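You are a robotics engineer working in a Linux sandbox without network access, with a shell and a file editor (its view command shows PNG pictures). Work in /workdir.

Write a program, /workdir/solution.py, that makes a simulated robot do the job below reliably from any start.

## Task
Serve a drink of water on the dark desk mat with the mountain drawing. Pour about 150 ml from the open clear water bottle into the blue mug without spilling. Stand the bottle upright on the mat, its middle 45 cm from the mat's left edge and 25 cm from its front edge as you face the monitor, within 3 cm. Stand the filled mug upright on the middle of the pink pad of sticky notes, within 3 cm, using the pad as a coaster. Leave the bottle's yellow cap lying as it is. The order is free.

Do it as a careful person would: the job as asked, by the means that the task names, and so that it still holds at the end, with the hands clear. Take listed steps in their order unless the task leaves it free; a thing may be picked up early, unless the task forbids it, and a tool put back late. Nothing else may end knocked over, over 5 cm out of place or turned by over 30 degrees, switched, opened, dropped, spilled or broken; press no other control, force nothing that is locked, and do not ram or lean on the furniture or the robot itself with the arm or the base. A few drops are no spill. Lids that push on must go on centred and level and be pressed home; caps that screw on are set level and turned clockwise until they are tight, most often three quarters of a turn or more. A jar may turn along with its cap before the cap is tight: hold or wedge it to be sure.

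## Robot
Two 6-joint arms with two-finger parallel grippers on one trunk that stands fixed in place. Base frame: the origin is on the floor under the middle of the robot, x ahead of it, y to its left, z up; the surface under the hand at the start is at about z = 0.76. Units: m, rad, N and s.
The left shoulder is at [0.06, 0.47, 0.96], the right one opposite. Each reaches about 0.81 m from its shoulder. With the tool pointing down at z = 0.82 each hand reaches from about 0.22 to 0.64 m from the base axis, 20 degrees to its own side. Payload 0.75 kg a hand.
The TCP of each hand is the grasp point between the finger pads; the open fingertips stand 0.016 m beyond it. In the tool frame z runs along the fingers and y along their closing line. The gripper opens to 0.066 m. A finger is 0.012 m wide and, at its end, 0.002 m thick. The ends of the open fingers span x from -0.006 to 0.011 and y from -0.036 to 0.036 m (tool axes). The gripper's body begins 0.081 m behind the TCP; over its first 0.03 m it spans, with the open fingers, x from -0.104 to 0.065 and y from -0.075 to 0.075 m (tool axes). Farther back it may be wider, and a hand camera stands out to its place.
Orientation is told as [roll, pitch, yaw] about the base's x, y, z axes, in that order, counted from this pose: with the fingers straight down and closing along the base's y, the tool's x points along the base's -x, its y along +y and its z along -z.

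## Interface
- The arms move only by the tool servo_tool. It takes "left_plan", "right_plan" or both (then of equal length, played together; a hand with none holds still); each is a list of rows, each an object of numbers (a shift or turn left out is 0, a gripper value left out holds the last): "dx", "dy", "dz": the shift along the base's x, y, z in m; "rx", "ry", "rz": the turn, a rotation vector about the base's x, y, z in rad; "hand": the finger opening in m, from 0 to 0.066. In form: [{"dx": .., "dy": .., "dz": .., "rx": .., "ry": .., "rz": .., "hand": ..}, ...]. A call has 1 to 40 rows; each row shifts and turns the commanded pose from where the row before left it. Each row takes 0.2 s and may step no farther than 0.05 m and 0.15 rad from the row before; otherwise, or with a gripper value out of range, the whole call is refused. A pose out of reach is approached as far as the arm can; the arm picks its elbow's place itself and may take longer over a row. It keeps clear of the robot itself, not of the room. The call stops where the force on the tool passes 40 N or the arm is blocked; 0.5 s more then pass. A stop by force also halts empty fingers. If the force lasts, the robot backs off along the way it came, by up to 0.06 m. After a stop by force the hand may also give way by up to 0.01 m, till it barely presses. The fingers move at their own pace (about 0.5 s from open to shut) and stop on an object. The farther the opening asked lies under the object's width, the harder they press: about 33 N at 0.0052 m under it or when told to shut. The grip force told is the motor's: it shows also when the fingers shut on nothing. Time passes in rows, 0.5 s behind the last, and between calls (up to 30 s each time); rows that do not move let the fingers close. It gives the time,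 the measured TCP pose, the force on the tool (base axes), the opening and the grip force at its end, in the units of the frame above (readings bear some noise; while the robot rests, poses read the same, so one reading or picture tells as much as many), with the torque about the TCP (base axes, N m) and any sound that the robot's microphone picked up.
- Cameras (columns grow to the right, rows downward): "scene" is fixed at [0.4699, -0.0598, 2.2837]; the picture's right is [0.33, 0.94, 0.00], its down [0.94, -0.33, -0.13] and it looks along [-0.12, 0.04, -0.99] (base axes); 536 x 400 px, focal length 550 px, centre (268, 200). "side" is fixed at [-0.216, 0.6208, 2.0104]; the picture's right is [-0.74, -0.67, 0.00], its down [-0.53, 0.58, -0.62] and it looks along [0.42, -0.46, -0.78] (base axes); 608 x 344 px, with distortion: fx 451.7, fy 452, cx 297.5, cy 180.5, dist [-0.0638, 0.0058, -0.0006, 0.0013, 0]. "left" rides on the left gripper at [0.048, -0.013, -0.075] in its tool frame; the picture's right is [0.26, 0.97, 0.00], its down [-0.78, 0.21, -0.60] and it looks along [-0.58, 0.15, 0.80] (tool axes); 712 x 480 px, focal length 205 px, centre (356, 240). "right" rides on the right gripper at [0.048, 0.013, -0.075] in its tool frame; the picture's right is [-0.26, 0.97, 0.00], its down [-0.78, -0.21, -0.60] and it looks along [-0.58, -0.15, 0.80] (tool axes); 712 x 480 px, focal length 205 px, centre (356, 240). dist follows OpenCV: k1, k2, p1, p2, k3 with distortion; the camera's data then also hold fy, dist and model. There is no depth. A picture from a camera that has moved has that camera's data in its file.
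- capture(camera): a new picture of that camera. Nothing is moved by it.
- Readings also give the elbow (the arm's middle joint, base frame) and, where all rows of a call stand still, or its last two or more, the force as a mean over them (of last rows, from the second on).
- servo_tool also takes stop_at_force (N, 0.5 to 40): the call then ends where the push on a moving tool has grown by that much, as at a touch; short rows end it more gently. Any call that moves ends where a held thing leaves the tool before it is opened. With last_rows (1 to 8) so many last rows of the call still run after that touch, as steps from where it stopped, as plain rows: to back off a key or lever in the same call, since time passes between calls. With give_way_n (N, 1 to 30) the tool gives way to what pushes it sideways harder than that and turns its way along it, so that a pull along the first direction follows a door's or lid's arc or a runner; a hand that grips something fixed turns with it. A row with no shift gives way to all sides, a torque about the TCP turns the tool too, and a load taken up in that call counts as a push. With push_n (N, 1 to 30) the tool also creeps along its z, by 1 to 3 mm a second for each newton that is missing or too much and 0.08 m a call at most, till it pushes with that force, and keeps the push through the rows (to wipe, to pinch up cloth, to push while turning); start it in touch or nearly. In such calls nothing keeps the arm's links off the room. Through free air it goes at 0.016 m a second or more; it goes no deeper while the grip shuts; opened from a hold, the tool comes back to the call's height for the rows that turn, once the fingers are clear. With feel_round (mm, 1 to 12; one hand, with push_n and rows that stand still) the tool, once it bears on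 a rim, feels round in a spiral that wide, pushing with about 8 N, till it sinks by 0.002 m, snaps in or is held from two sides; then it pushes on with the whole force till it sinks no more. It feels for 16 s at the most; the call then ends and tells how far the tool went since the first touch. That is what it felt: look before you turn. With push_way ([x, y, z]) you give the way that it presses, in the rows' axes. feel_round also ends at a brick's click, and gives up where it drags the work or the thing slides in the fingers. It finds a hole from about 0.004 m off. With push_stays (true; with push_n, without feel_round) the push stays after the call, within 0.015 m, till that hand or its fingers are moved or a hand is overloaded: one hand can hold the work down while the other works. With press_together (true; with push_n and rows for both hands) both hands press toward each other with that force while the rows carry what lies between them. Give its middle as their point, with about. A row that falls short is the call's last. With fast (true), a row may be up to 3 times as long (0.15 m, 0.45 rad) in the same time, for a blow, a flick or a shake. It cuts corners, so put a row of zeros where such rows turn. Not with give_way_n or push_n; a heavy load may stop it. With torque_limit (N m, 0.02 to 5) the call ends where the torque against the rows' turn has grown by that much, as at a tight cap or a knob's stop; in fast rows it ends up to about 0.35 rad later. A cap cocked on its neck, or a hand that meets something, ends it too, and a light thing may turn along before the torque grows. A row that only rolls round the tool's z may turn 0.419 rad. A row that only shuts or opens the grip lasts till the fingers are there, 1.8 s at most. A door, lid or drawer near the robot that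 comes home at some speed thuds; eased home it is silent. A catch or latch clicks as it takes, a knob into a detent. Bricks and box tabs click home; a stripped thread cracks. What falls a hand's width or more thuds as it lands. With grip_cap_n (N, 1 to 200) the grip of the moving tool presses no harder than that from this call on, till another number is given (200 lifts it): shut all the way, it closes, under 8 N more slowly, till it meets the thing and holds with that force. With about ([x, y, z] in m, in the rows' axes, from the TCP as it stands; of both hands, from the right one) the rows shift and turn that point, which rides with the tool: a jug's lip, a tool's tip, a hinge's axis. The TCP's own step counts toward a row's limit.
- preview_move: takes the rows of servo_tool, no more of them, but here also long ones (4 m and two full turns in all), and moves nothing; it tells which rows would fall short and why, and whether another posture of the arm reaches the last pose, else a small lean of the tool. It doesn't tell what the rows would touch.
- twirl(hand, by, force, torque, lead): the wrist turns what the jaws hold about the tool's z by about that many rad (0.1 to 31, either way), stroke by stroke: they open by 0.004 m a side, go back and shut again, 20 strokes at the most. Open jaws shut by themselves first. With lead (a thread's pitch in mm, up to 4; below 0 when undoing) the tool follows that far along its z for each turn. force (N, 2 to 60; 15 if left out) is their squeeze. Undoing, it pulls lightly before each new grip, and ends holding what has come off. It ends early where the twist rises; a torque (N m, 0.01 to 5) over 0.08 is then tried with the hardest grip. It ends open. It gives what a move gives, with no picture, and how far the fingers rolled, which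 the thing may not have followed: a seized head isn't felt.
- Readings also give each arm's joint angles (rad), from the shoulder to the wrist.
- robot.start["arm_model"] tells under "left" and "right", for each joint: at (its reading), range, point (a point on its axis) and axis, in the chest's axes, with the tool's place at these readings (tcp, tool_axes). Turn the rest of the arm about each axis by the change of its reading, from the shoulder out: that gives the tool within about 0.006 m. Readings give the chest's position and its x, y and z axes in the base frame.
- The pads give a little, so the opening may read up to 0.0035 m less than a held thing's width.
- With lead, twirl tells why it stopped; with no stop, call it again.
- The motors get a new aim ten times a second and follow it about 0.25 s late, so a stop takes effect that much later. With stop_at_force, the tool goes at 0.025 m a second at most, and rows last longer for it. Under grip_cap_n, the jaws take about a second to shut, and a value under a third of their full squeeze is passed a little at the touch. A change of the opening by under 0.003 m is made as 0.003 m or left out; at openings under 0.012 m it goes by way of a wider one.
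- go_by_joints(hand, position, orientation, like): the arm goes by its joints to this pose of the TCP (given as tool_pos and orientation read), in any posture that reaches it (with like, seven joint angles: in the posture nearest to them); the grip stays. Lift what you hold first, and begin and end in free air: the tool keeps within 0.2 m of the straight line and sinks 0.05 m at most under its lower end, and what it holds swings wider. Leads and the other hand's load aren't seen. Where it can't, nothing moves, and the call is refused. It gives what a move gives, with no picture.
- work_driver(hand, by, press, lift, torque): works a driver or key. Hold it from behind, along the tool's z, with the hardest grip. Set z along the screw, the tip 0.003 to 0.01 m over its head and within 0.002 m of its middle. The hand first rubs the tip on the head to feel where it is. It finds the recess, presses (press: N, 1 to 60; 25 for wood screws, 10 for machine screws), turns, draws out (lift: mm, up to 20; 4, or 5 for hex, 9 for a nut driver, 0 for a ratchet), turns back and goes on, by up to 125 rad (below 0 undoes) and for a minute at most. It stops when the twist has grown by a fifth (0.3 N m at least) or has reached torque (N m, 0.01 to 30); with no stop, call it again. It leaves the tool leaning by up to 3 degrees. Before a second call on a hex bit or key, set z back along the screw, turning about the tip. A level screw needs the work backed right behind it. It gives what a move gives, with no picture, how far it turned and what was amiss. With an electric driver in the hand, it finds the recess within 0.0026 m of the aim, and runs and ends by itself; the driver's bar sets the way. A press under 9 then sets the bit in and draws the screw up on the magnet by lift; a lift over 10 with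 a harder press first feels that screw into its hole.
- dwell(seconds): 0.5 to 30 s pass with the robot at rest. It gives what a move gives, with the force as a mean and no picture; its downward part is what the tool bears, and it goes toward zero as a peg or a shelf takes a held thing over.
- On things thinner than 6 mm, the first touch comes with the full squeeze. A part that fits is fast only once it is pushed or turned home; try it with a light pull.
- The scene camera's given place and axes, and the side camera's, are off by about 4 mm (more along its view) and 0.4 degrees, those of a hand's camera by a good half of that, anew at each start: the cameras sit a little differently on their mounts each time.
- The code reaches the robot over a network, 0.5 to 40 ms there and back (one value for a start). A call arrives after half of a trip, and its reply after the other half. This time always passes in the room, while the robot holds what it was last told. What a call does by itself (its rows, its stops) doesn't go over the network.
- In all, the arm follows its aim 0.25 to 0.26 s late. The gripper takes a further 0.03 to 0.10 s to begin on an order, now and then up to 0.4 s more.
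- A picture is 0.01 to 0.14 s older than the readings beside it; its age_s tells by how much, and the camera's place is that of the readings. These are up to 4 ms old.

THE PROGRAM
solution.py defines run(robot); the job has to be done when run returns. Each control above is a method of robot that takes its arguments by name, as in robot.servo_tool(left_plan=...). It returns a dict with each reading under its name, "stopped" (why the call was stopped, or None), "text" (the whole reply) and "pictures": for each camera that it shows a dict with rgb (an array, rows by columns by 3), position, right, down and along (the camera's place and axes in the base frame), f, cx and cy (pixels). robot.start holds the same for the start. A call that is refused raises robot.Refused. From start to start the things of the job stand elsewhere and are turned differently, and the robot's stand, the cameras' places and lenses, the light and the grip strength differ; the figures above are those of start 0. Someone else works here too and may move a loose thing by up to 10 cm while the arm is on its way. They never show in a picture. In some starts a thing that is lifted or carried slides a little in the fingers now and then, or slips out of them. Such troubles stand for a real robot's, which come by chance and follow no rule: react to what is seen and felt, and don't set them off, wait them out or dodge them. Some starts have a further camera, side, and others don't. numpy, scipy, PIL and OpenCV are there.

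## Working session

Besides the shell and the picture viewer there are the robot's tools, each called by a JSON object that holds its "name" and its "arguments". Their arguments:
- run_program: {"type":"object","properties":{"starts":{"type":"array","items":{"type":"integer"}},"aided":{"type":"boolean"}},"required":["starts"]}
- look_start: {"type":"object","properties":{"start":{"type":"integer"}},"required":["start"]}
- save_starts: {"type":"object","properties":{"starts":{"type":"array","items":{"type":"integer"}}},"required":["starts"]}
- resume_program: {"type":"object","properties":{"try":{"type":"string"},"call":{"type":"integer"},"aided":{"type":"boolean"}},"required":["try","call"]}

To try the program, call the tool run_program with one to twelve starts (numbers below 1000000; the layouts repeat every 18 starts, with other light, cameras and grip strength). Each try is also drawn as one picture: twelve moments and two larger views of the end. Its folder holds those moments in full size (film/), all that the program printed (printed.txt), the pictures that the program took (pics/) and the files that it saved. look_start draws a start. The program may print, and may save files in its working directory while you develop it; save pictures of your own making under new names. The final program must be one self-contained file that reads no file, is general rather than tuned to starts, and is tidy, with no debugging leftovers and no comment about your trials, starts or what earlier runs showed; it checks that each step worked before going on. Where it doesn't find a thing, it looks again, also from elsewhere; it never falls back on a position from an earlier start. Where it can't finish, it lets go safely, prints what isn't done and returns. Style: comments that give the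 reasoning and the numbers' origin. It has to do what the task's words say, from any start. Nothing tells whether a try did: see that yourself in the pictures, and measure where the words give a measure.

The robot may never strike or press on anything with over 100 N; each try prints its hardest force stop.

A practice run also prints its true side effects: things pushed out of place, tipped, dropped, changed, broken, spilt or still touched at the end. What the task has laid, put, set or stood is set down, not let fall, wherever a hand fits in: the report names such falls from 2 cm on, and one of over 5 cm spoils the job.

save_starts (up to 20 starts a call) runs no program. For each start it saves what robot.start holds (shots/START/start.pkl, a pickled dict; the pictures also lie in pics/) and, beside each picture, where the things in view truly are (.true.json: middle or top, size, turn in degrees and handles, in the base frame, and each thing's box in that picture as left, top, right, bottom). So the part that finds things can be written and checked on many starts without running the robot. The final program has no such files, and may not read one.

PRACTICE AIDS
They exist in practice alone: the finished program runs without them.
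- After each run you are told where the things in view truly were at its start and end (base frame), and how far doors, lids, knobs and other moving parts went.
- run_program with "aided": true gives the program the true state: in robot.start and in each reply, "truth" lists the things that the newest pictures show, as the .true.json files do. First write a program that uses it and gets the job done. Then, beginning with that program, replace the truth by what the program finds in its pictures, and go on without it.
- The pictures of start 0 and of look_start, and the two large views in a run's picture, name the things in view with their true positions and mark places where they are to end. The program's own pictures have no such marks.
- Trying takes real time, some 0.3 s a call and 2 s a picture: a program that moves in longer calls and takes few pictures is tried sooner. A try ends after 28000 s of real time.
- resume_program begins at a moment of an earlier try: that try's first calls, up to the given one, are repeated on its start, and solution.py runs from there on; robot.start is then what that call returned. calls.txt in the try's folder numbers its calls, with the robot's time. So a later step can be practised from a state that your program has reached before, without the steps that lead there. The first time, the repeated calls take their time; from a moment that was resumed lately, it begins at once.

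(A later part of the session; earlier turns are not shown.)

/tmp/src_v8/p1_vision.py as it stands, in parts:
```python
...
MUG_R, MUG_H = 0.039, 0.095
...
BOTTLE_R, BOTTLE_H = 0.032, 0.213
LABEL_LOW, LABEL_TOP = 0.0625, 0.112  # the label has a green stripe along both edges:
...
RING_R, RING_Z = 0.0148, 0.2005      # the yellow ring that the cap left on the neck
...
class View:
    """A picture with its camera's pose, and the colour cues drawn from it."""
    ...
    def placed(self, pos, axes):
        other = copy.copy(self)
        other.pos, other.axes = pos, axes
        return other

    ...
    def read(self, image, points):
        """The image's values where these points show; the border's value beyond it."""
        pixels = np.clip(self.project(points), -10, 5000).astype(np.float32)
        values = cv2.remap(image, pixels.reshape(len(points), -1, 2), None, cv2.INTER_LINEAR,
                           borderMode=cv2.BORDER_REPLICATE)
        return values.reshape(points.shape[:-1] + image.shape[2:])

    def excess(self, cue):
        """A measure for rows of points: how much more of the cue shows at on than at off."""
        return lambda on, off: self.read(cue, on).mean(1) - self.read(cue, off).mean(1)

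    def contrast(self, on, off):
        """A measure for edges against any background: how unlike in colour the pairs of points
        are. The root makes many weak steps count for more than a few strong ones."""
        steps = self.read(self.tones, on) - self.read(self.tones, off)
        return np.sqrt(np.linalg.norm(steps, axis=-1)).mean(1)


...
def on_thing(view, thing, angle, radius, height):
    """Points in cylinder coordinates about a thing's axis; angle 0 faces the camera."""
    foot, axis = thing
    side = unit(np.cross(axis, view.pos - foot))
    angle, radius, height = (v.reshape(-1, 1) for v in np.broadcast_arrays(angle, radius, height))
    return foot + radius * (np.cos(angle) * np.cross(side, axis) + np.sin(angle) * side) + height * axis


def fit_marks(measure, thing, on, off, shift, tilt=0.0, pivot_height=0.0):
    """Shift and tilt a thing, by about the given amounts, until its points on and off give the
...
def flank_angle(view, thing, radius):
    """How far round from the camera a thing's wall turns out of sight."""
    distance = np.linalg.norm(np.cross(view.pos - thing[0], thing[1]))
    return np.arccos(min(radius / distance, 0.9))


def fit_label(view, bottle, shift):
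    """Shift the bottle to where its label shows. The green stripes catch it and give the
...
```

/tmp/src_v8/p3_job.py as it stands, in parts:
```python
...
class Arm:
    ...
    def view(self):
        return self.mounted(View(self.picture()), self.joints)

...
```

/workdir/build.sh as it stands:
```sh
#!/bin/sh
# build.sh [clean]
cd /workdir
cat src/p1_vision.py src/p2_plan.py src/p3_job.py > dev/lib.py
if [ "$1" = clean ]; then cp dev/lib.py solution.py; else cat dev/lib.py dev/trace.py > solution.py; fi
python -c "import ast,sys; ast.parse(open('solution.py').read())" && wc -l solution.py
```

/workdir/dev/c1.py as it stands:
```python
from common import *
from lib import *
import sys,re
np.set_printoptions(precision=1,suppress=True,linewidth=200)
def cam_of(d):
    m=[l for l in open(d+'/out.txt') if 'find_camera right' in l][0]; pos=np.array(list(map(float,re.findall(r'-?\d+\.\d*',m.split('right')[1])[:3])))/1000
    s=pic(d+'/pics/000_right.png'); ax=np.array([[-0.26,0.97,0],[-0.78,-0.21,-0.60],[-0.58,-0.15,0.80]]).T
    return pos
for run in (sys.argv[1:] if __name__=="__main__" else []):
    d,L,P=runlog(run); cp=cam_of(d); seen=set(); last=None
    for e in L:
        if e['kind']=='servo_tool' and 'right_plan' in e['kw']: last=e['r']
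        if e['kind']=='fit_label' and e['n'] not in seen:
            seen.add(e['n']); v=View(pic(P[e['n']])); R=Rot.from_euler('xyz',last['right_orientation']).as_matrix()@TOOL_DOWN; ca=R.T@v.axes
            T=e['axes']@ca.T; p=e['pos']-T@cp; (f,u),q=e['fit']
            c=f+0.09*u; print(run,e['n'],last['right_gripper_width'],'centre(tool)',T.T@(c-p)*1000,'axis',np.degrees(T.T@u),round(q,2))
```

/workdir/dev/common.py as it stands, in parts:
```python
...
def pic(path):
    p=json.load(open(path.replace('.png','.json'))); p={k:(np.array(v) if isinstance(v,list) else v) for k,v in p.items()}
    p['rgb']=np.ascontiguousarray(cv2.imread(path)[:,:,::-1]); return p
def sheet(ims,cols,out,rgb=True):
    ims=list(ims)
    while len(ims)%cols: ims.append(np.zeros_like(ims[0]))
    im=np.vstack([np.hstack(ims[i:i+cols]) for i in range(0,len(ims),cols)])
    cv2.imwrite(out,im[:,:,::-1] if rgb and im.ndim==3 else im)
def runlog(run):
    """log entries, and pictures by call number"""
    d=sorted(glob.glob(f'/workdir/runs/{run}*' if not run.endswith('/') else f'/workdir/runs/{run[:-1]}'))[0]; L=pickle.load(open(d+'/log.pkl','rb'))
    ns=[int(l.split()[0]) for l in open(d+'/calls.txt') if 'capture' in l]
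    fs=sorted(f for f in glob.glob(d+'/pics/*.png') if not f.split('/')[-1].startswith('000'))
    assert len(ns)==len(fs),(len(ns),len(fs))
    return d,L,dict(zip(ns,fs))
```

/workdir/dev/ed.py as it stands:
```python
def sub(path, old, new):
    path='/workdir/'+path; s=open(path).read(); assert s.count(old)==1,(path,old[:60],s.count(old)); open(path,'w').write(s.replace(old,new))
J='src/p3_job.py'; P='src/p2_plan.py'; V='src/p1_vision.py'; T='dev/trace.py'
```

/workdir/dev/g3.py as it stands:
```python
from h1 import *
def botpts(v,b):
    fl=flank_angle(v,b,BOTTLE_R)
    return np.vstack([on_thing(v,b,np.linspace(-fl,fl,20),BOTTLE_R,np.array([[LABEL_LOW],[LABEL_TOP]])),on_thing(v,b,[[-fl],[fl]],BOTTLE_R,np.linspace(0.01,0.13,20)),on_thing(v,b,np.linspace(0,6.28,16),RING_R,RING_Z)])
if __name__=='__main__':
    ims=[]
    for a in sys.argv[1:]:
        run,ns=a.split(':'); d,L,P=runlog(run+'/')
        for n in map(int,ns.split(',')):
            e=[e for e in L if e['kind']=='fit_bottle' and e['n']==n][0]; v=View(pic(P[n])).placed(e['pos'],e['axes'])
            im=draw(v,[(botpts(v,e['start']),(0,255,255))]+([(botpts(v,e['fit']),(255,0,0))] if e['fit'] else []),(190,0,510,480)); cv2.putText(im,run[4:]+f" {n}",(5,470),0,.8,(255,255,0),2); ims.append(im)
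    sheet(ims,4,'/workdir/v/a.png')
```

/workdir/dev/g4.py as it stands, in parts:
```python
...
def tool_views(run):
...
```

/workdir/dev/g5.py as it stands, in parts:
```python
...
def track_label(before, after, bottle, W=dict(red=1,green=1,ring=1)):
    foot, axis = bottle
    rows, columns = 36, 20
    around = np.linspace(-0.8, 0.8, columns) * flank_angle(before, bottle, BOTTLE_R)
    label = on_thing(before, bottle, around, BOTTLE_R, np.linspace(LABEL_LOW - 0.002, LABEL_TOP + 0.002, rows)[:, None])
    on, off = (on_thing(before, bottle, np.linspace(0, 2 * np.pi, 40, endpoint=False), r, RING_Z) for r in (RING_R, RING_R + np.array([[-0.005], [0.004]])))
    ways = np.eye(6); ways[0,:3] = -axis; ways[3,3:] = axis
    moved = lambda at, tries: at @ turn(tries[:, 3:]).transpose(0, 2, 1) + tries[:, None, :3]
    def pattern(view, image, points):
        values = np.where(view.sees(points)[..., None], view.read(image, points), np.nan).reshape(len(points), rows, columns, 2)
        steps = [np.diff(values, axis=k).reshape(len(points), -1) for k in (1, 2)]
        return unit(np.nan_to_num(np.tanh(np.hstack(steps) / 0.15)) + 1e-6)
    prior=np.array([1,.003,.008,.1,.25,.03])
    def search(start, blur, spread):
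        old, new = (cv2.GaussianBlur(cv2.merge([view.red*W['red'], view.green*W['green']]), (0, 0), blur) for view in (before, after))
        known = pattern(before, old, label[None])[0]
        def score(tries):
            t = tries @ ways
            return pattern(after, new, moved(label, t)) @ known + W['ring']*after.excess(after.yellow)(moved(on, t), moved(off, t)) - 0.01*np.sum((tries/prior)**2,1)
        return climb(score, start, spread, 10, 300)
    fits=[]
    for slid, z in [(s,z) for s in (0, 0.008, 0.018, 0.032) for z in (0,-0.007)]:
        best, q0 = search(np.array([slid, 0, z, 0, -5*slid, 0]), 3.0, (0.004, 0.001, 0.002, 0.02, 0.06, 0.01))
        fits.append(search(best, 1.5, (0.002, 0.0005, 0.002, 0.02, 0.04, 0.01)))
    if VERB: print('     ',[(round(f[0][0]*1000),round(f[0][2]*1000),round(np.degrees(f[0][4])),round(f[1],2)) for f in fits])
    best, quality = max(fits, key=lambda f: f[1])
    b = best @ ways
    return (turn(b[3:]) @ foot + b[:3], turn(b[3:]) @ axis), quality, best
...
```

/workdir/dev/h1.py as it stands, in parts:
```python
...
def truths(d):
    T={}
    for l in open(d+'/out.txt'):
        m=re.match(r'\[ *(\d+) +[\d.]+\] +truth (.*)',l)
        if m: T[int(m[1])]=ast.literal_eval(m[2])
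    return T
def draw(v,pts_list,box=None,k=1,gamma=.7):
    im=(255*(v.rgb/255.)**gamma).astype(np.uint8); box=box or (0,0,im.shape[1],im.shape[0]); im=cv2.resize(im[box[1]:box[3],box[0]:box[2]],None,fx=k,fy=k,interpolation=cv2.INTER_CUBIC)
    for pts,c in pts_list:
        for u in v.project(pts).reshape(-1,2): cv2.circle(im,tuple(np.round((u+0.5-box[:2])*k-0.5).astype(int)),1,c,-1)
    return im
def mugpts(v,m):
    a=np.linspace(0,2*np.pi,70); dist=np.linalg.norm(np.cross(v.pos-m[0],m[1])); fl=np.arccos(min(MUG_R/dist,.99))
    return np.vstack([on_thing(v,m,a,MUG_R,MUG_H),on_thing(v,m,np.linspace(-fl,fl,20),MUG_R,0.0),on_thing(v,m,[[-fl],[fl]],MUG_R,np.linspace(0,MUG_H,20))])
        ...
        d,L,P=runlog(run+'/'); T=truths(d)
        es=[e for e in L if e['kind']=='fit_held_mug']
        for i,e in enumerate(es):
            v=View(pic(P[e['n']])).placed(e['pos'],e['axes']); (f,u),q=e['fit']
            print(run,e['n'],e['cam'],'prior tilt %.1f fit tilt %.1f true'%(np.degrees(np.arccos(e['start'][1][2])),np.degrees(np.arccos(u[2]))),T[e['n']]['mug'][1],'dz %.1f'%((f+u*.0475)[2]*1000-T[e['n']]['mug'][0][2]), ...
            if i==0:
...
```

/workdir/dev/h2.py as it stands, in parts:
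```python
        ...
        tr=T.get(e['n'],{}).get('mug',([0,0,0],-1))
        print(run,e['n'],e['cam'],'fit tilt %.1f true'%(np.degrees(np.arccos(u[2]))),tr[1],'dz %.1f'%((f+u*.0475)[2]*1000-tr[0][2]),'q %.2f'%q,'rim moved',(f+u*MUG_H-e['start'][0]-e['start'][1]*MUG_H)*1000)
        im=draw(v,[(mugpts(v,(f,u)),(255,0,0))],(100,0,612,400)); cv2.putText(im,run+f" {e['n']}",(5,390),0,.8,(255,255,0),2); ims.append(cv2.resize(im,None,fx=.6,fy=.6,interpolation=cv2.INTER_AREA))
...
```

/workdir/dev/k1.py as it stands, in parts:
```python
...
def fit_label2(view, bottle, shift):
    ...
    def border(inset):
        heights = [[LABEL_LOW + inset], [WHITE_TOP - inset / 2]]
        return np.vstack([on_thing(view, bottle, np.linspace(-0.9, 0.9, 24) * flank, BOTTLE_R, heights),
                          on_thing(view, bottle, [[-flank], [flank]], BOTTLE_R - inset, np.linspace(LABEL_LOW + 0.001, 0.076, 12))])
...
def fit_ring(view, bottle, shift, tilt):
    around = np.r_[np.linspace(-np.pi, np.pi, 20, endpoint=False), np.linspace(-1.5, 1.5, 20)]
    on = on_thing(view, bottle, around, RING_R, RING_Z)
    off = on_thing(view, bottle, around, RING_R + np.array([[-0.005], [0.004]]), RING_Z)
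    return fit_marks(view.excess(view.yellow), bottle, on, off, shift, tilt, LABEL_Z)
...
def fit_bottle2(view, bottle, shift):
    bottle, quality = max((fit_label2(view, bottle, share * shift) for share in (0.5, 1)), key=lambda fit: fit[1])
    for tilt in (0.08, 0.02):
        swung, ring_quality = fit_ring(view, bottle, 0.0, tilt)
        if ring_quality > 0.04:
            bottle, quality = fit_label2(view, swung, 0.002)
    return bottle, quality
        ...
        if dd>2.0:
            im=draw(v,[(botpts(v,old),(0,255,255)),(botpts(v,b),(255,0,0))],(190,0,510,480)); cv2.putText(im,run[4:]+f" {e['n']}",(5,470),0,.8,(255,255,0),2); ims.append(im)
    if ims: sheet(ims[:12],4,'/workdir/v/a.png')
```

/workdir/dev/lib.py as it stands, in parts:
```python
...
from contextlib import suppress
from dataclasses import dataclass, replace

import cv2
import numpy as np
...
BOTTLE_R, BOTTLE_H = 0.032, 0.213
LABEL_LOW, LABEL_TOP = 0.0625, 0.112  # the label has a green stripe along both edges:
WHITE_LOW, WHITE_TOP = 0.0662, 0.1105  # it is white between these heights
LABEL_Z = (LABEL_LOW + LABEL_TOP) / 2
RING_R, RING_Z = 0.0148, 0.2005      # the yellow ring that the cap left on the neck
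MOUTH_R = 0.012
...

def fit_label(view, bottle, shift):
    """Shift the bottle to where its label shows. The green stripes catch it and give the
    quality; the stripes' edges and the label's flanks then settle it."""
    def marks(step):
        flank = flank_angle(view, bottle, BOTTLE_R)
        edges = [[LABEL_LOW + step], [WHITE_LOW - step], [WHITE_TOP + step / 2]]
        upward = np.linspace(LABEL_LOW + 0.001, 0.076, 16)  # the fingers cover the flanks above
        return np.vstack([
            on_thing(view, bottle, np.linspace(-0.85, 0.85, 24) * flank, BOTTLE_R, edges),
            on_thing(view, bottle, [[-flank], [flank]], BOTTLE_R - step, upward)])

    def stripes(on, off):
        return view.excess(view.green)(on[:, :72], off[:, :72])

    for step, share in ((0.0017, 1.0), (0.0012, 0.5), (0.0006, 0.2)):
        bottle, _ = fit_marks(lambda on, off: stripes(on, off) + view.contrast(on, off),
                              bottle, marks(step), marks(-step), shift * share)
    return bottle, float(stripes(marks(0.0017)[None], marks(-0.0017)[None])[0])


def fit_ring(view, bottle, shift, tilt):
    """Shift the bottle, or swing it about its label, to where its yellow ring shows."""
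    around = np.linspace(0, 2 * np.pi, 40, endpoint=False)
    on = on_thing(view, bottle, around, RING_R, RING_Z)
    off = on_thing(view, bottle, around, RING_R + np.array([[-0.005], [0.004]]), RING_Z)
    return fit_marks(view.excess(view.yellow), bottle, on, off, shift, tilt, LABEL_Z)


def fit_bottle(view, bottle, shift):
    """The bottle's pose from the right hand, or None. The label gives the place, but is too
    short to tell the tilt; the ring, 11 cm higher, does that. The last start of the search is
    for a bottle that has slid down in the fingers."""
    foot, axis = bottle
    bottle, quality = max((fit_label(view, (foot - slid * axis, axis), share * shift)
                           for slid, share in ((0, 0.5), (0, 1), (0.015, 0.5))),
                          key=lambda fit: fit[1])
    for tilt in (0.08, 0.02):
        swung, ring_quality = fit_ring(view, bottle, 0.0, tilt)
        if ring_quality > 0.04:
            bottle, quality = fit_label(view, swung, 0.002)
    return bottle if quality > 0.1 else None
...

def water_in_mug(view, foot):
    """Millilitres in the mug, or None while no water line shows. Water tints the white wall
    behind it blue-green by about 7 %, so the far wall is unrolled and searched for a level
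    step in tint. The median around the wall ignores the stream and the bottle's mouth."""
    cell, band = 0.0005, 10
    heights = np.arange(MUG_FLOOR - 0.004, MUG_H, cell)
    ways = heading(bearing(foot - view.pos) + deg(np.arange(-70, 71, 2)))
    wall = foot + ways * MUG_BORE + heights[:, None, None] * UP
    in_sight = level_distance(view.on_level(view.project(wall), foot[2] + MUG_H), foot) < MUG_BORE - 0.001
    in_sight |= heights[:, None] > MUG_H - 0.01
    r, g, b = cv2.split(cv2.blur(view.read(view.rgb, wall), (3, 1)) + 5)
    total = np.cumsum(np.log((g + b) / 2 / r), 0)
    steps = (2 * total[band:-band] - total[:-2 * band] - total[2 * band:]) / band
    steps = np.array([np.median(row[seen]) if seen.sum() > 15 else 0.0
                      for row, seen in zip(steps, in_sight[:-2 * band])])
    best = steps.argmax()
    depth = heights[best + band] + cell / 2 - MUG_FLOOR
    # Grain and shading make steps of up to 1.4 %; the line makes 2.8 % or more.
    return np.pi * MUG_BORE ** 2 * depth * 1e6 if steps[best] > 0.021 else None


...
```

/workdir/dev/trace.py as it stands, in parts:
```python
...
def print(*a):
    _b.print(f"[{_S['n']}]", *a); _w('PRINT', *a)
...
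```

```bash
cd /workdir/dev && cat > k4.py <<'EOF'
from k1 import *
import g5; g5.VERB=0
from g4 import tool_views
def held_fit(v,b):
    foot,axis=b
    fits=[]
    for slid in (0,.012,.026):
        bb,q=fit_label2(v,(foot-slid*axis,axis),0.004)
        for tilt in (0.12,0.03):
            sw,rq=fit_ring(v,bb,0.0,tilt)
            if rq>.04: bb,q=fit_label2(v,sw,0.002)
        fits.append((bb,q+rq,Q['g']))
    return max(fits,key=lambda f:f[1])
ims=[]
for run in sum((runs(a) for a in sys.argv[2:]),[]):
    ref=None
    for n,held,v,prior,(p,A),tr in tool_views(run):
        if not held: last=(v,prior); ref=None; continue
        if ref is None: ref=(last[0],fit_bottle2(last[0],last[1],.004)[0]); cur=ref[1]
        (f,u),q,b=g5.track_label(ref[0],v,ref[1])
        cur,q2,g=held_fit(v,cur)
        dm=(cur[0]+.09*cur[1]-f-.09*u)*1000; da=np.degrees(np.cross(u,cur[1]))
        print(run[4:],n,f"slide {b[0]*1000:.1f} rot {np.degrees(b[3:])} q {q:.2f} | edge-track {dm} {da} q {q2:.2f} g {g:.2f} | tilt track {np.degrees(np.arccos((A@u)[2])):.1f} edge {np.degrees(np.arccos((A@cur[1])[2])):.1f} true {tr[1]}",flush=True)
        if np.linalg.norm(dm)>3 or np.linalg.norm(da)>3:
            im=draw(v,[(botpts(v,(f,u)),(0,255,255)),(botpts(v,cur),(255,0,0))],(190,0,510,480)); cv2.putText(im,run[4:]+f" {n}",(5,470),0,.8,(255,255,0),2); ims.append(im)
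if ims: sheet(ims[:12],4,'/workdir/v/'+sys.argv[1]+'.png')
EOF
(OMP_NUM_THREADS=1 python k4.py a 007 008_start5 008_start7 008_start3/ > /tmp/ka.txt &  OMP_NUM_THREADS=1 python k4.py b 008_start1 008_start2 008_start34 > /tmp/kb.txt; wait); cat /tmp/ka.txt /tmp/kb.txt | sed -E 's/ +/ /g'
```

```text
start1 60 slide 0.6 rot [ 1.6 -1.3 0.6] q 1.06 | edge-track [-0.4 -0.1 0.3] [-0. -0.1 0.1] q 1.77 g 0.90 | tilt track 2.7 edge 2.6 true 3
start1 65 slide 0.7 rot [ 0.5 -1.2 0.7] q 0.80 | edge-track [-0.5 -0.3 0.3] [ 0. -0.2 -0.2] q 1.60 g 0.82 | tilt track 1.0 edge 1.1 true 2
start1 141 slide 0.8 rot [ 0.7 -1.4 0.9] q 0.99 | edge-track [-0.2 0.1 0.2] [-0. 0. 0.1] q 1.63 g 0.88 | tilt track 2.2 edge 2.1 true 3
start10 59 slide -1.0 rot [-0.2 -2.2 -0.1] q 0.96 | edge-track [ 0.4 -0. 0.5] [ 0. -0.1 -0.1] q 1.56 g 0.97 | tilt track 1.0 edge 1.1 true 0
start10 64 slide -0.4 rot [-0. -1.7 -0.1] q 0.73 | edge-track [-0.1 -0.2 0.8] [ 0. -0.4 -0.1] q 1.50 g 0.88 | tilt track 6.5 edge 6.1 true 7
start10 144 slide -1.0 rot [-0.4 -2.3 0.1] q 0.73 | edge-track [ 0.2 -0.1 0.6] [ 0. -0.2 -0.1] q 1.42 g 0.88 | tilt track 7.6 edge 7.4 true 8
start12 30 slide -0.4 rot [-0.3 -0.1 -0.3] q 1.07 | edge-track [ 0.5 1.4 -0.7] [-0.2 0.4 0.7] q 1.70 g 0.70 | tilt track 1.6 edge 1.1 true 0
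start12 37 slide 7.8 rot [ 5.1 -4.1 0.6] q 0.68 | edge-track [-0.7 -0.7 0.6] [ 0.1 -0.3 -0.4] q 2.16 g 0.61 | tilt track 3.7 edge 4.1 true 4
start12 113 slide 7.0 rot [ 4.5 -4.6 0.2] q 0.68 | edge-track [-0.2 0.2 0.1] [-0. 0. 0.1] q 2.04 g 0.67 | tilt track 4.6 edge 4.6 true 5
start16 54 slide -0.5 rot [-0.6 -0.4 -1.1] q 1.04 | edge-track [ 0.4 0.5 -0.3] [-0.1 0.2 0.3] q 1.62 g 0.63 | tilt track 1.5 edge 1.5 true 1
start16 59 slide -0.3 rot [-0.8 -0.3 -1.1] q 0.96 | edge-track [0.1 0.2 0.1] [-0. -0. 0.1] q 1.85 g 0.63 | tilt track 4.3 edge 4.2 true 1
start16 135 slide -0.4 rot [-1. -0.4 -1.1] q 0.82 | edge-track [ 0.2 0.3 -0. ] [-0. 0.1 0.2] q 1.63 g 0.60 | tilt track 0.2 edge 0.1 true 4
start16 166 slide -0.5 rot [ 0. -0.5 0.1] q 1.12 | edge-track [ 0.5 0.7 -0.4] [-0.1 0.2 0.3] q 1.51 g 0.56 | tilt track 2.4 edge 2.6 true 1
start16 170 slide -0.7 rot [ 0.8 -0.6 -0. ] q 1.08 | edge-track [ 0.1 0.2 -0.1] [-0. 0.1 0.2] q 1.55 g 0.60 | tilt track 2.0 edge 2.1 true 0
start2 62 slide -0.2 rot [-0.3 -2.7 0.3] q 1.06 | edge-track [ 0.4 0.1 -0.4] [-0. 0.2 0.1] q 1.77 g 0.93 | tilt track 2.7 edge 2.6 true 3
start2 67 slide -0.1 rot [-1.9 -2.8 0.8] q 0.93 | edge-track [ 0.6 0.2 -0.4] [-0. 0.3 0. ] q 1.72 g 0.85 | tilt track 3.1 edge 2.8 true 4
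start2 133 slide 4.5 rot [ 4. -3.6 3.7] q 0.75 | edge-track [ 0.5 -0.2 -0.4] [ 0. 0.3 -0. ] q 1.81 g 0.90 | tilt track 2.4 edge 2.1 true 2
start4 30 slide -1.6 rot [-0.3 -0.9 -0.7] q 0.94 | edge-track [ 0. -0.2 -0.2] [0. 0.1 0. ] q 1.39 g 0.72 | tilt track 1.3 edge 1.3 true 0
start4 37 slide -1.7 rot [-1.8 -1.1 -0.6] q 0.77 | edge-track [-0.3 0.4 0.4] [-0.1 -0.2 0.2] q 1.71 g 0.85 | tilt track 2.6 edge 2.4 true 1
start4 77 slide -1.6 rot [-1.9 -0.9 -0.6] q 0.78 | edge-track [-0.4 0.5 0.4] [-0.1 -0.2 0.2] q 1.71 g 0.85 | tilt track 3.8 edge 3.5 true 3
start4 112 slide -0.2 rot [ 0.7 -1.1 -0.2] q 1.11 | edge-track [-0. 0.3 0. ] [-0.1 0.2 0.3] q 1.62 g 0.84 | tilt track 1.0 edge 0.8 true 1
start4 117 slide -0.3 rot [ 1.6 -1.1 -0.2] q 1.06 | edge-track [-0.3 0.2 0.3] [-0. -0. 0.1] q 1.60 g 0.83 | tilt track 1.8 edge 1.8 true 1
start4 219 slide -0.6 rot [ 1. -1.4 -0.2] q 1.07 | edge-track [ 0.2 -0.6 -0.3] [ 0.1 0.3 -0.4] q 1.49 g 0.76 | tilt track 1.3 edge 1.0 true 2
start6 69 slide -0.1 rot [-0.7 -0.8 0.3] q 1.11 | edge-track [-0. 0.2 0. ] [-0.1 0.2 0.3] q 1.86 g 0.92 | tilt track 1.6 edge 1.4 true 1
start6 74 slide -0.4 rot [-0.3 -0.9 0.6] q 0.88 | edge-track [ 0.4 0.6 -0.4] [-0.1 0.4 0.4] q 1.63 g 0.83 | tilt track 2.3 edge 1.9 true 4
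start6 156 slide -0.0 rot [ 0.1 -0.9 0.7] q 0.85 | edge-track [-0.1 -0.3 0. ] [ 0. 0.2 -0. ] q 1.84 g 0.87 | tilt track 1.5 edge 1.4 true 1
start9 59 slide -0.6 rot [0.3 0.1 0.4] q 1.03 | edge-track [ 0.4 0.6 -0.4] [-0.1 0.2 0.3] q 1.59 g 0.86 | tilt track 1.3 edge 1.3 true 1
start9 64 slide 1.4 rot [ 2.6 -2.4 0.7] q 0.90 | edge-track [ 0.4 -0.2 -0.3] [ 0. 0.2 -0.1] q 1.66 g 0.85 | tilt track 2.4 edge 2.2 true 2
start9 142 slide 1.4 rot [ 2.6 -2.3 0.8] q 0.92 | edge-track [ 0.3 -0.1 -0.3] [ 0. 0.2 -0.1] q 1.84 g 0.93 | tilt track 1.7 edge 1.7 true 2
start5 59 slide 0.0 rot [ 0.3 -0.5 -0.2] q 0.99 | edge-track [-0.1 0.8 0. ] [-0.1 -0. 0.4] q 1.58 g 0.80 | tilt track 0.6 edge 1.1 true 1
start5 64 slide 0.1 rot [ 1.7 -0.5 0. ] q 0.88 | edge-track [-0. 0.6 -0.1] [-0.1 0.1 0.2] q 1.43 g 0.82 | tilt track 0.9 edge 0.7 true 1
start5 148 slide -0.1 rot [ 1.8 -0.6 0.1] q 0.73 | edge-track [-0.5 -0.1 0.3] [ 0. -0.1 -0.1] q 1.52 g 0.84 | tilt track 2.7 edge 2.7 true 2
start7 70 slide 0.0 rot [ 1.8 -1. 0.3] q 0.95 | edge-track [-0.1 -0.5 0.8] [ 0.1 -0.4 -0.3] q 1.59 g 0.91 | tilt track 0.2 edge 0.7 true 0
start7 75 slide 1.1 rot [ 2.4 -1.8 -0.2] q 0.76 | edge-track [ 0.1 -0.5 0.5] [ 0.1 -0.3 -0.2] q 1.57 g 0.80 | tilt track 1.4 edge 1.6 true 2
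start7 153 slide 1.6 rot [ 6.2 -2.6 0. ] q 0.62 | edge-track [-0.1 -0.3 0.8] [ 0.1 -0.4 -0.2] q 1.37 g 0.81 | tilt track 2.0 edge 1.9 true 3
start3 61 slide -0.6 rot [ 0.7 -1.1 -0. ] q 1.09 | edge-track [-0.1 -0.1 -0.2] [-0. 0.1 0. ] q 1.79 g 0.83 | tilt track 0.4 edge 0.3 true 1
start3 66 slide -0.7 rot [-0.1 -1.1 -0.3] q 0.70 | edge-track [-0.2 -0.1 -0.1] [ 0. 0. -0.] q 1.73 g 0.75 | tilt track 1.9 edge 1.9 true 1
start3 140 slide 0.4 rot [-5.9 -2.6 -0.1] q 0.69 | edge-track [-0.1 0. -0.1] [-0. 0.1 0.1] q 1.71 g 0.76 | tilt track 1.4 edge 1.4 true 1
start11 66 slide 18.5 rot [ 2.2 -4.6 1.5] q 0.80 | edge-track [ 0.4 -0.3 -0.6] [-0. 0.3 0. ] q 1.79 g 0.80 | tilt track 4.0 edge 3.7 true 4
start11 73 slide 28.3 rot [ 0.6 -10.5 -0.4] q 0.80 | edge-track [-0.6 -0.2 0.3] [-0.1 0. 0.1] q 1.73 g -0.26 | tilt track 7.3 edge 7.3 true 7
start11 112 slide 34.4 rot [ 0.5 -15.9 0.3] q 0.63 | edge-track [-0.7 -0.4 1.2] [ 0. -0.1 -0.1] q 1.43 g -0.03 | tilt track 6.4 edge 6.5 true 6
start13 66 slide -0.4 rot [ 0.2 -0.1 0.4] q 1.04 | edge-track [ 0.6 -0.3 -0.5] [ 0. 0.2 -0.2] q 1.39 g 0.46 | tilt track 0.8 edge 0.6 true 1
start13 71 slide -0.0 rot [ 0.6 -0.1 0.6] q 0.84 | edge-track [ 0. -0.5 0.1] [ 0.1 -0. -0.2] q 1.54 g 0.62 | tilt track 5.0 edge 5.2 true 7
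start13 149 slide 0.0 rot [-0.5 -0. 0.4] q 0.88 | edge-track [ 0.1 -0.5 0. ] [ 0.1 0. -0.2] q 1.50 g 0.62 | tilt track 1.0 edge 1.2 true 3
start14 62 slide -0.1 rot [ 1.8 -1.8 -0.6] q 1.03 | edge-track [-0.1 0. 0.2] [ 0. -0. -0.] q 1.82 g 0.54 | tilt track 1.1 edge 1.1 true 1
start14 67 slide 0.1 rot [ 1.8 -1.8 -0.6] q 0.78 | edge-track [ 0. -0.6 -0.2] [ 0.1 0.1 -0.4] q 1.85 g 0.50 | tilt track 4.6 edge 4.4 true 4
start14 130 slide -0.0 rot [ 2.1 -1.8 -0.6] q 0.86 | edge-track [ 0. -0.6 -0.1] [ 0.1 0.2 -0.3] q 1.82 g 0.42 | tilt track 14.5 edge 14.4 true 14
start14 170 slide -1.2 rot [-1.4 -1.2 -1.5] q 1.08 | edge-track [ 1.1 -0.2 -0.8] [-0. 0.3 0. ] q 1.77 g 0.55 | tilt track 1.4 edge 1.4 true 1
start14 175 slide -0.4 rot [-2.2 -1. -1.2] q 0.99 | edge-track [ 0.3 -0.1 -0.2] [ 0.1 0.2 -0.2] q 1.72 g 0.51 | tilt track 1.0 edge 0.8 true 1
start14 201 slide -1.4 rot [-2.1 -1.4 -1.4] q 0.99 | edge-track [ 0.9 -0.1 -0.5] [ 0.1 0.3 -0.2] q 1.70 g 0.52 | tilt track 5.9 edge 6.1 true 6
start14 231 slide -0.6 rot [-3.2 -1.1 -1.4] q 0.99 | edge-track [ 0.3 -0.2 -0.2] [ 0.1 0.2 -0.2] q 1.77 g 0.48 | tilt track 12.3 edge 12.3 true 12
start14 249 slide -0.8 rot [-2.9 -1.4 -1.4] q 1.01 | edge-track [ 0.2 0. -0.1] [ 0. 0.2 -0. ] q 1.76 g 0.49 | tilt track 10.4 edge 10.5 true 10
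start15 62 slide -0.4 rot [-0.9 -0.7 -0.1] q 1.14 | edge-track [ 0.4 1.1 -0.2] [-0.1 0.3 0.4] q 1.69 g 0.59 | tilt track 0.3 edge 0.8 true 1
start15 69 slide -0.5 rot [ 0. -0.5 -0.4] q 0.86 | edge-track [ 0.4 0.8 -0.1] [-0.1 0.3 0.5] q 1.62 g 0.54 | tilt track 0.3 edge 0.9 true 1
start15 151 slide 3.7 rot [-3.1 -3.2 0.7] q 0.91 | edge-track [0.1 0.3 0. ] [-0.1 0.5 0.2] q 1.95 g 0.57 | tilt track 3.8 edge 3.3 true 3
start17 62 slide -0.2 rot [-0.4 -0.5 -0.1] q 1.07 | edge-track [ 0.3 -0.1 -0.4] [ 0. 0.1 -0.1] q 1.53 g 0.64 | tilt track 0.5 edge 0.4 true 0
start17 67 slide 0.0 rot [-0.4 -0.5 -0.1] q 0.96 | edge-track [ 0.2 0.1 -0.2] [ 0. 0.1 -0. ] q 1.54 g 0.67 | tilt track 0.4 edge 0.4 true 1
start17 145 slide 0.0 rot [-0.2 -0.6 0.1] q 0.84 | edge-track [ 0. -0.2 -0. ] [ 0. 0.1 -0.1] q 1.70 g 0.71 | tilt track 0.1 edge 0.2 true 1
start19 59 slide -0.5 rot [ 0.3 -1.1 -0.7] q 1.03 | edge-track [-0.1 0.1 -0. ] [ 0. 0.2 -0.1] q 1.69 g 0.85 | tilt track 1.0 edge 1.2 true 1
start19 64 slide -0.4 rot [ 0. -1.1 -0.4] q 0.87 | edge-track [-0. -1.3 -0.4] [ 0.2 0.3 -0.5] q 1.52 g 0.80 | tilt track 1.6 edge 1.0 true 2
start19 146 slide 0.5 rot [-1.2 -1.4 -0.2] q 0.90 | edge-track [ 0.7 -0.3 -0.6] [ 0.1 0.2 -0.3] q 1.65 g 0.85 | tilt track 0.2 edge 0.5 true 1
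start20 60 slide -1.3 rot [-0.3 -1.4 0.6] q 1.06 | edge-track [ 0.6 -0.2 -0.6] [ 0. 0.3 -0. ] q 1.64 g 0.83 | tilt track 0.8 edge 0.8 true 1
start20 65 slide -1.1 rot [-0.3 -1.4 0.7] q 0.95 | edge-track [ 0.5 -0.5 -0.7] [ 0.1 0.4 -0.3] q 1.64 g 0.80 | tilt track 1.4 edge 0.9 true 0
start20 153 slide -1.4 rot [ 0.6 -1.4 0.8] q 0.91 | edge-track [ 0.4 -0.1 -0.4] [ 0. 0.2 -0.1] q 1.61 g 0.81 | tilt track 0.5 edge 0.4 true 1
start26 74 slide -0.1 rot [-0.1 0.1 -0.2] q 1.11 | edge-track [ 0.3 0.9 -0.5] [-0.1 0.2 0.2] q 1.61 g 0.53 | tilt track 0.4 edge 0.7 true 1
start26 81 slide -0.3 rot [ 0.5 -0. -0.1] q 1.01 | edge-track [ 0.3 -0.5 -0.7] [ 0. -0. -0.1] q 1.59 g 0.49 | tilt track 0.7 edge 0.7 true 2
start26 159 slide 11.9 rot [-6.1 -7.5 1.2] q 0.80 | edge-track [-0.1 0.2 0.1] [-0. -0. 0.1] q 2.16 g 0.58 | tilt track 8.3 edge 8.3 true 7
start34 82 slide -0.8 rot [ 0.7 -0.4 0.7] q 1.08 | edge-track [-2.2 0.5 4.8] [-0.1 -2.2 0.3] q 1.49 g 0.43 | tilt track 1.2 edge 2.5 true 1
start34 87 slide -1.1 rot [ 0.8 -0.6 0.9] q 0.91 | edge-track [ 0.3 -0.4 -0.2] [-0.1 0.3 0.3] q 1.64 g 0.56 | tilt track 3.9 edge 4.1 true 3
start34 171 slide -1.2 rot [ 0.6 -0.7 0.8] q 0.95 | edge-track [ 0.6 0.7 -0.5] [-0.1 0.3 0.4] q 1.66 g 0.50 | tilt track 0.3 edge 0.8 true 2
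```

```bash
cd /workdir && python - <<'EOF'
import sys; sys.path.insert(0,'dev')
from ed import *
s=open(V).read()
a=s.index('def fit_label('); b=s.index('def water_in_mug')
new='''def fit_label(view, bottle, shift):
    """Shift the bottle to where its label shows: sharp edges, a green stripe along the top and
    the bottom, and no green beyond. The print in between differs from side to side."""
    flank = flank_angle(view, bottle, BOTTLE_R)
    around = np.linspace(-0.9, 0.9, 24) * flank
    upward = np.linspace(LABEL_LOW + 0.001, 0.076, 12)  # the fingers cover the flanks above
    low, top, flanks = np.split(np.arange(72), 3)

    def border(inset):
        return np.vstack([
            on_thing(view, bottle, around, BOTTLE_R, [[LABEL_LOW + inset], [WHITE_TOP - inset / 2]]),
            on_thing(view, bottle, [[-flank], [flank]], BOTTLE_R - inset, upward)])

    def measure(on, off):
        green = lambda points: view.read(view.green, points).mean(1)
        stripes = (green(on[:, low]) + green(off[:, top])) / 2
        return view.contrast(on, off[:, :72]) + stripes - 1.5 * green(off[:, 72:])

    for step, share in ((0.0017, 1.0), (0.0012, 0.5), (0.0006, 0.2)):
        off = border(-step)
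        beyond = off[low], off[flanks], border(-0.004), border(-0.008)
        bottle, quality = fit_marks(measure, bottle, border(step), np.vstack([off, *beyond]),
                                    shift * share)
    return bottle, quality


def fit_ring(view, bottle, shift, tilt):
    """Shift the bottle, or swing it about its label, to where its yellow ring shows. The near
    side counts more, as the neck veils the far one."""
    around = np.r_[np.linspace(-np.pi, np.pi, 20, endpoint=False), np.linspace(-1.5, 1.5, 20)]
    on = on_thing(view, bottle, around, RING_R, RING_Z)
    off = on_thing(view, bottle, around, RING_R + np.array([[-0.005], [0.004]]), RING_Z)
    return fit_marks(view.excess(view.yellow), bottle, on, off, shift, tilt, LABEL_Z)


def fit_bottle(view, bottle, shift):
    """The bottle's pose from the right hand, and the quality. The label gives the place, but
    is too short to tell the tilt; the ring, 11 cm higher, does that."""
    bottle, quality = max((fit_label(view, bottle, share * shift) for share in (0.5, 1)),
                          key=itemgetter(1))
    for tilt in (0.1, 0.03):
        swung, ring_quality = fit_ring(view, bottle, 0.0, tilt)
        if ring_quality > 0.04:
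            bottle, quality = fit_label(view, swung, 0.002)
    return bottle, quality + ring_quality


def fit_mug(view, mug, shift):
    """The pose of a held mug, from its white rim and its blue outline, and the quality."""
    def marks(step):
        flank, radius = flank_angle(view, mug, MUG_R), MUG_R - step
        return np.vstack([
            on_thing(view, mug, np.linspace(0, 2 * np.pi, 80, endpoint=False), radius, MUG_H),
            on_thing(view, mug, [[-flank], [flank]], radius, np.linspace(0.005, 0.085, 20)),
            on_thing(view, mug, np.linspace(-flank, flank, 20), radius, step + 0.001)])

    def measure(on, off):
        return (view.excess(view.red)(on[:, :80], off[:, :80])
                + view.excess(view.blue)(on[:, 80:], off[:, 80:]))

    for step, share in ((0.003, 1.0), (0.0016, 0.5), (0.0008, 0.25)):
        mug, quality = fit_marks(measure, mug, marks(step), marks(-step), shift * share,
                                 0.08 * share, 0.07)
    return mug, quality


'''
s=s[:a]+new+s[b:]
s=s.replace("from dataclasses import dataclass, replace\n","from dataclasses import dataclass, replace\nfrom operator import itemgetter\n")
s=s.replace('''LABEL_LOW, LABEL_TOP = 0.0625, 0.112  # the label has a green stripe along both edges:
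WHITE_LOW, WHITE_TOP = 0.0662, 0.1105  # it is white between these heights
LABEL_Z = (LABEL_LOW + LABEL_TOP) / 2
''','''LABEL_LOW, LABEL_TOP = 0.0625, 0.1105  # the label, up to the green stripe along its top
LABEL_Z = 0.087
''').replace('WHITE_TOP','LABEL_TOP').replace("key=lambda fit: fit[1]","key=itemgetter(1)")
open(V,'w').write(s)
EOF
./build.sh >/dev/null; cat > dev/k5.py <<'EOF'
from h1 import *
ims=[]
for run in sum((runs(a) for a in sys.argv[2:]),[]):
    d,L,P=runlog(run+'/'); T=truths(d)
    for i,e in enumerate([e for e in L if e['kind']=='fit_held_mug']):
        v=View(pic(P[e['n']])).placed(e['pos'],e['axes']); f0,u0=e['start']
        fits=[fit_mug(v,(f0-s*u0,u0),.004) for s in (0,.011,.022,.033)]
        (f,u),q=max(fits,key=lambda f:f[1])
        tr=T.get(e['n'],{}).get('mug',([0,0,0],-1)); dz=(f+u*.0475)[2]*1000-tr[0][2]; tl=np.degrees(np.arccos(u[2]))
        print(run[4:],e['n'],e['cam'][0],'tilt %.1f true'%tl,tr[1],'dz %.1f'%dz,'q',[round(x[1],2) for x in fits],'rim moved',(f+u*MUG_H-f0-u0*MUG_H)*1000)
        if abs(dz)>4 or abs(tl-tr[1])>2.5:
            im=draw(v,[(mugpts(v,(f,u)),(255,0,0))],(100,0,612,400)); cv2.putText(im,run+f" {e['n']}",(5,390),0,.8,(255,255,0),2); ims.append(im)
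if ims: sheet(ims,3,'/workdir/v/'+sys.argv[1]+'.png')
EOF
cd dev; (OMP_NUM_THREADS=1 python k5.py a 007 > /tmp/ka.txt &  OMP_NUM_THREADS=1 python k5.py b 008 > /tmp/kb.txt; wait); cat /tmp/ka.txt /tmp/kb.txt | sed -E 's/ +/ /g'
```

```text
start1 18 l tilt 1.9 true 2 dz -0.9 q [0.76, 0.76, 0.76, 0.6] rim moved [-0.2 0.3 1.3]
start1 23 l tilt 3.1 true 2 dz 1.8 q [0.65, 0.65, 0.65, 0.31] rim moved [ 0.3 -0.8 -1. ]
start10 18 l tilt 1.3 true 1 dz 0.5 q [1.02, 1.02, 1.02, 0.73] rim moved [-1. 4.1 -0.6]
start10 23 l tilt 0.7 true 1 dz -0.2 q [0.89, 0.89, 0.89, 0.63] rim moved [-0.3 0.7 0.3]
start10 172 r tilt 2.4 true 3 dz -0.9 q [0.88, 0.88, 0.88, 0.74] rim moved [ 1. -0.3 -1.9]
start10 177 r tilt 2.6 true 1 dz -1.5 q [0.83, 0.83, 0.83, 0.69] rim moved [ 1.4 0.7 -2.4]
start12 138 l tilt 2.9 true 3 dz 0.3 q [0.96, 0.96, 0.96, 0.96] rim moved [ -1.5 2.7 -16.7]
start12 145 l tilt 0.6 true 0 dz -0.1 q [0.84, 0.85, 0.85, 0.45] rim moved [ 0.5 -0.4 -0.9]
start2 18 l tilt 3.1 true 3 dz -0.8 q [0.75, 0.75, 0.75, 0.44] rim moved [ 0.8 0.9 -0.6]
start2 23 l tilt 7.7 true 7 dz 0.0 q [0.56, 0.62, 0.5, 0.4] rim moved [ 3.3 -1.6 -5.8]
start4 246 l tilt 3.5 true 3 dz 1.5 q [0.91, 0.91, 0.91, 0.56] rim moved [-2. 1.7 -0.1]
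start4 253 l tilt 1.4 true 1 dz 0.0 q [0.71, 0.71, 0.71, 0.41] rim moved [ 6.4 -2.4 -2.6]
start6 28 l tilt 3.7 true 3 dz 0.9 q [0.88, 0.88, 0.88, 0.41] rim moved [-3.5 -0.9 -0.5]
start6 35 l tilt 2.2 true 3 dz -0.4 q [0.72, 0.72, 0.49, 0.33] rim moved [-0.3 0.2 -0. ]
start9 18 l tilt 1.3 true 1 dz 0.6 q [0.94, 0.94, 0.49, 0.43] rim moved [-2. 1.1 0.8]
start9 23 l tilt 0.9 true 1 dz 0.8 q [0.86, 0.86, 0.58, 0.58] rim moved [ 0.3 -0.4 -0.6]
start9 167 r tilt 1.0 true 2 dz 7.1 q [1.02, 0.97, 0.95, 0.77] rim moved [-1.8 -0.8 6.4]
start9 174 r tilt 7.8 true 8 dz 2.0 q [1.28, 1.28, 1.28, 1.28] rim moved [ 0. -1. -8.9]
start11 18 l tilt 3.1 true 3 dz 1.9 q [0.93, 0.93, 0.93, 0.47] rim moved [-2.5 2.1 0.1]
start11 25 l tilt 6.2 true 1 dz 11.9 q [0.62, 0.62, 0.61, 0.43] rim moved [-4.5 2.3 4.3]
start13 18 l tilt 2.5 true 2 dz 1.4 q [1.07, 1.07, 1.07, 0.54] rim moved [0. 7.4 2. ]
start13 23 l tilt 0.6 true 1 dz 1.4 q [0.84, 0.84, 0.84, 0.53] rim moved [ 0.2 -0.2 0.2]
start14 18 l tilt 2.7 true 3 dz 0.1 q [0.71, 0.71, 0.71, 0.35] rim moved [ 0.6 3.4 -0.3]
start14 23 l tilt 1.8 true 1 dz -1.4 q [0.68, 0.68, 0.69, 0.46] rim moved [ 1.2 -0.4 -1.7]
start15 18 l tilt 1.2 true 2 dz 1.8 q [0.65, 0.63, 0.63, 0.49] rim moved [-2.1 4.7 4.6]
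start15 23 l tilt 2.3 true 2 dz 0.2 q [0.84, 0.84, 0.84, 0.85] rim moved [ 0.3 -1.4 -27.1]
start15 178 r tilt 2.6 true 3 dz -0.3 q [1.23, 1.23, 1.23, 1.23] rim moved [-4.5 -2.1 -1.2]
start15 185 r tilt 4.3 true 2 dz -1.8 q [1.17, 1.17, 1.17, 1.17] rim moved [ 0.2 -0.1 -1. ]
start17 18 l tilt 0.8 true 1 dz -0.2 q [1.04, 1.04, 1.03, 0.42] rim moved [-1.9 1.5 -0.6]
start17 25 l tilt 0.5 true 1 dz -0.5 q [1.09, 1.08, 1.08, 1.0] rim moved [-0.1 0.3 -0.4]
start19 18 l tilt 1.0 true 1 dz -0.8 q [0.86, 0.86, 0.86, 0.63] rim moved [-0.2 3.9 0.8]
start19 23 l tilt 3.7 true 2 dz -0.8 q [0.77, 0.77, 0.77, 0.55] rim moved [-0.4 -2.2 -2.7]
start20 18 l tilt 2.5 true 3 dz -2.4 q [0.71, 0.72, 0.69, 0.45] rim moved [ 1.2 2.9 -0.8]
start20 23 l tilt 0.1 true 1 dz -0.4 q [0.64, 0.64, 0.48, 0.28] rim moved [-0.6 0.4 0.9]
start26 19 l tilt 2.8 true 3 dz -0.9 q [0.88, 0.89, 0.58, 0.58] rim moved [-0.8 1.5 -0.2]
start26 24 l tilt 5.7 true 6 dz -1.5 q [0.47, 0.64, 0.96, 0.96] rim moved [ 2.6 0.9 -41.2]
start26 33 l tilt 11.1 true 11 dz -3.6 q [0.56, 0.9, 0.9, 0.9] rim moved [ 2.6 -4.3 -27. ]
start26 186 r tilt 1.2 true 1 dz -0.8 q [1.09, 1.09, 1.09, 0.85] rim moved [ 0.2 -5.8 2. ]
start26 193 r tilt 4.5 true 4 dz 0.8 q [0.48, 0.48, 0.69, 0.69] rim moved [ 0.1 2.6 -29.6]
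start26 202 r tilt 4.4 true 1 dz -4.5 q [0.54, 0.57, 0.57, 0.57] rim moved [ 6.1 4.1 -28.4]
start26 224 r tilt 0.5 true 1 dz -4.1 q [0.99, 0.99, 0.95, 0.49] rim moved [-4. 1.3 -1.2]
start26 229 r tilt 2.1 true 3 dz -1.6 q [0.77, 0.76, 0.77, 0.77] rim moved [ 0.5 1. -1. ]
start3 18 l tilt 4.6 true 5 dz 2.9 q [0.9, 0.9, 0.4, 0.48] rim moved [0. 8.6 3.9]
start3 25 l tilt 1.7 true 0 dz 3.2 q [0.79, 0.79, 0.49, 0.36] rim moved [0.1 0.2 1.4]
start34 199 r tilt 1.3 true 1 dz 0.7 q [0.83, 0.84, 0.83, 0.69] rim moved [-3.3 -6.7 -0.7]
start34 207 r tilt 6.6 true 5 dz -0.1 q [0.98, 0.98, 0.98, 0.58] rim moved [-2. 1.2 -1.8]
start5 18 l tilt 3.4 true 3 dz 1.7 q [0.97, 0.98, 0.97, 0.48] rim moved [-2.9 4.7 -0.1]
start5 23 l tilt 1.6 true 1 dz 1.6 q [0.88, 0.88, 0.89, 0.41] rim moved [-1.1 0.4 -0.3]
start7 28 l tilt 0.8 true 1 dz -0.1 q [0.95, 0.95, 0.64, 0.57] rim moved [-2.9 3.8 -0.1]
start7 33 l tilt 1.1 true 1 dz -0.3 q [0.99, 0.99, 0.67, 0.57] rim moved [ 0.2 -0.1 -0.3]
```

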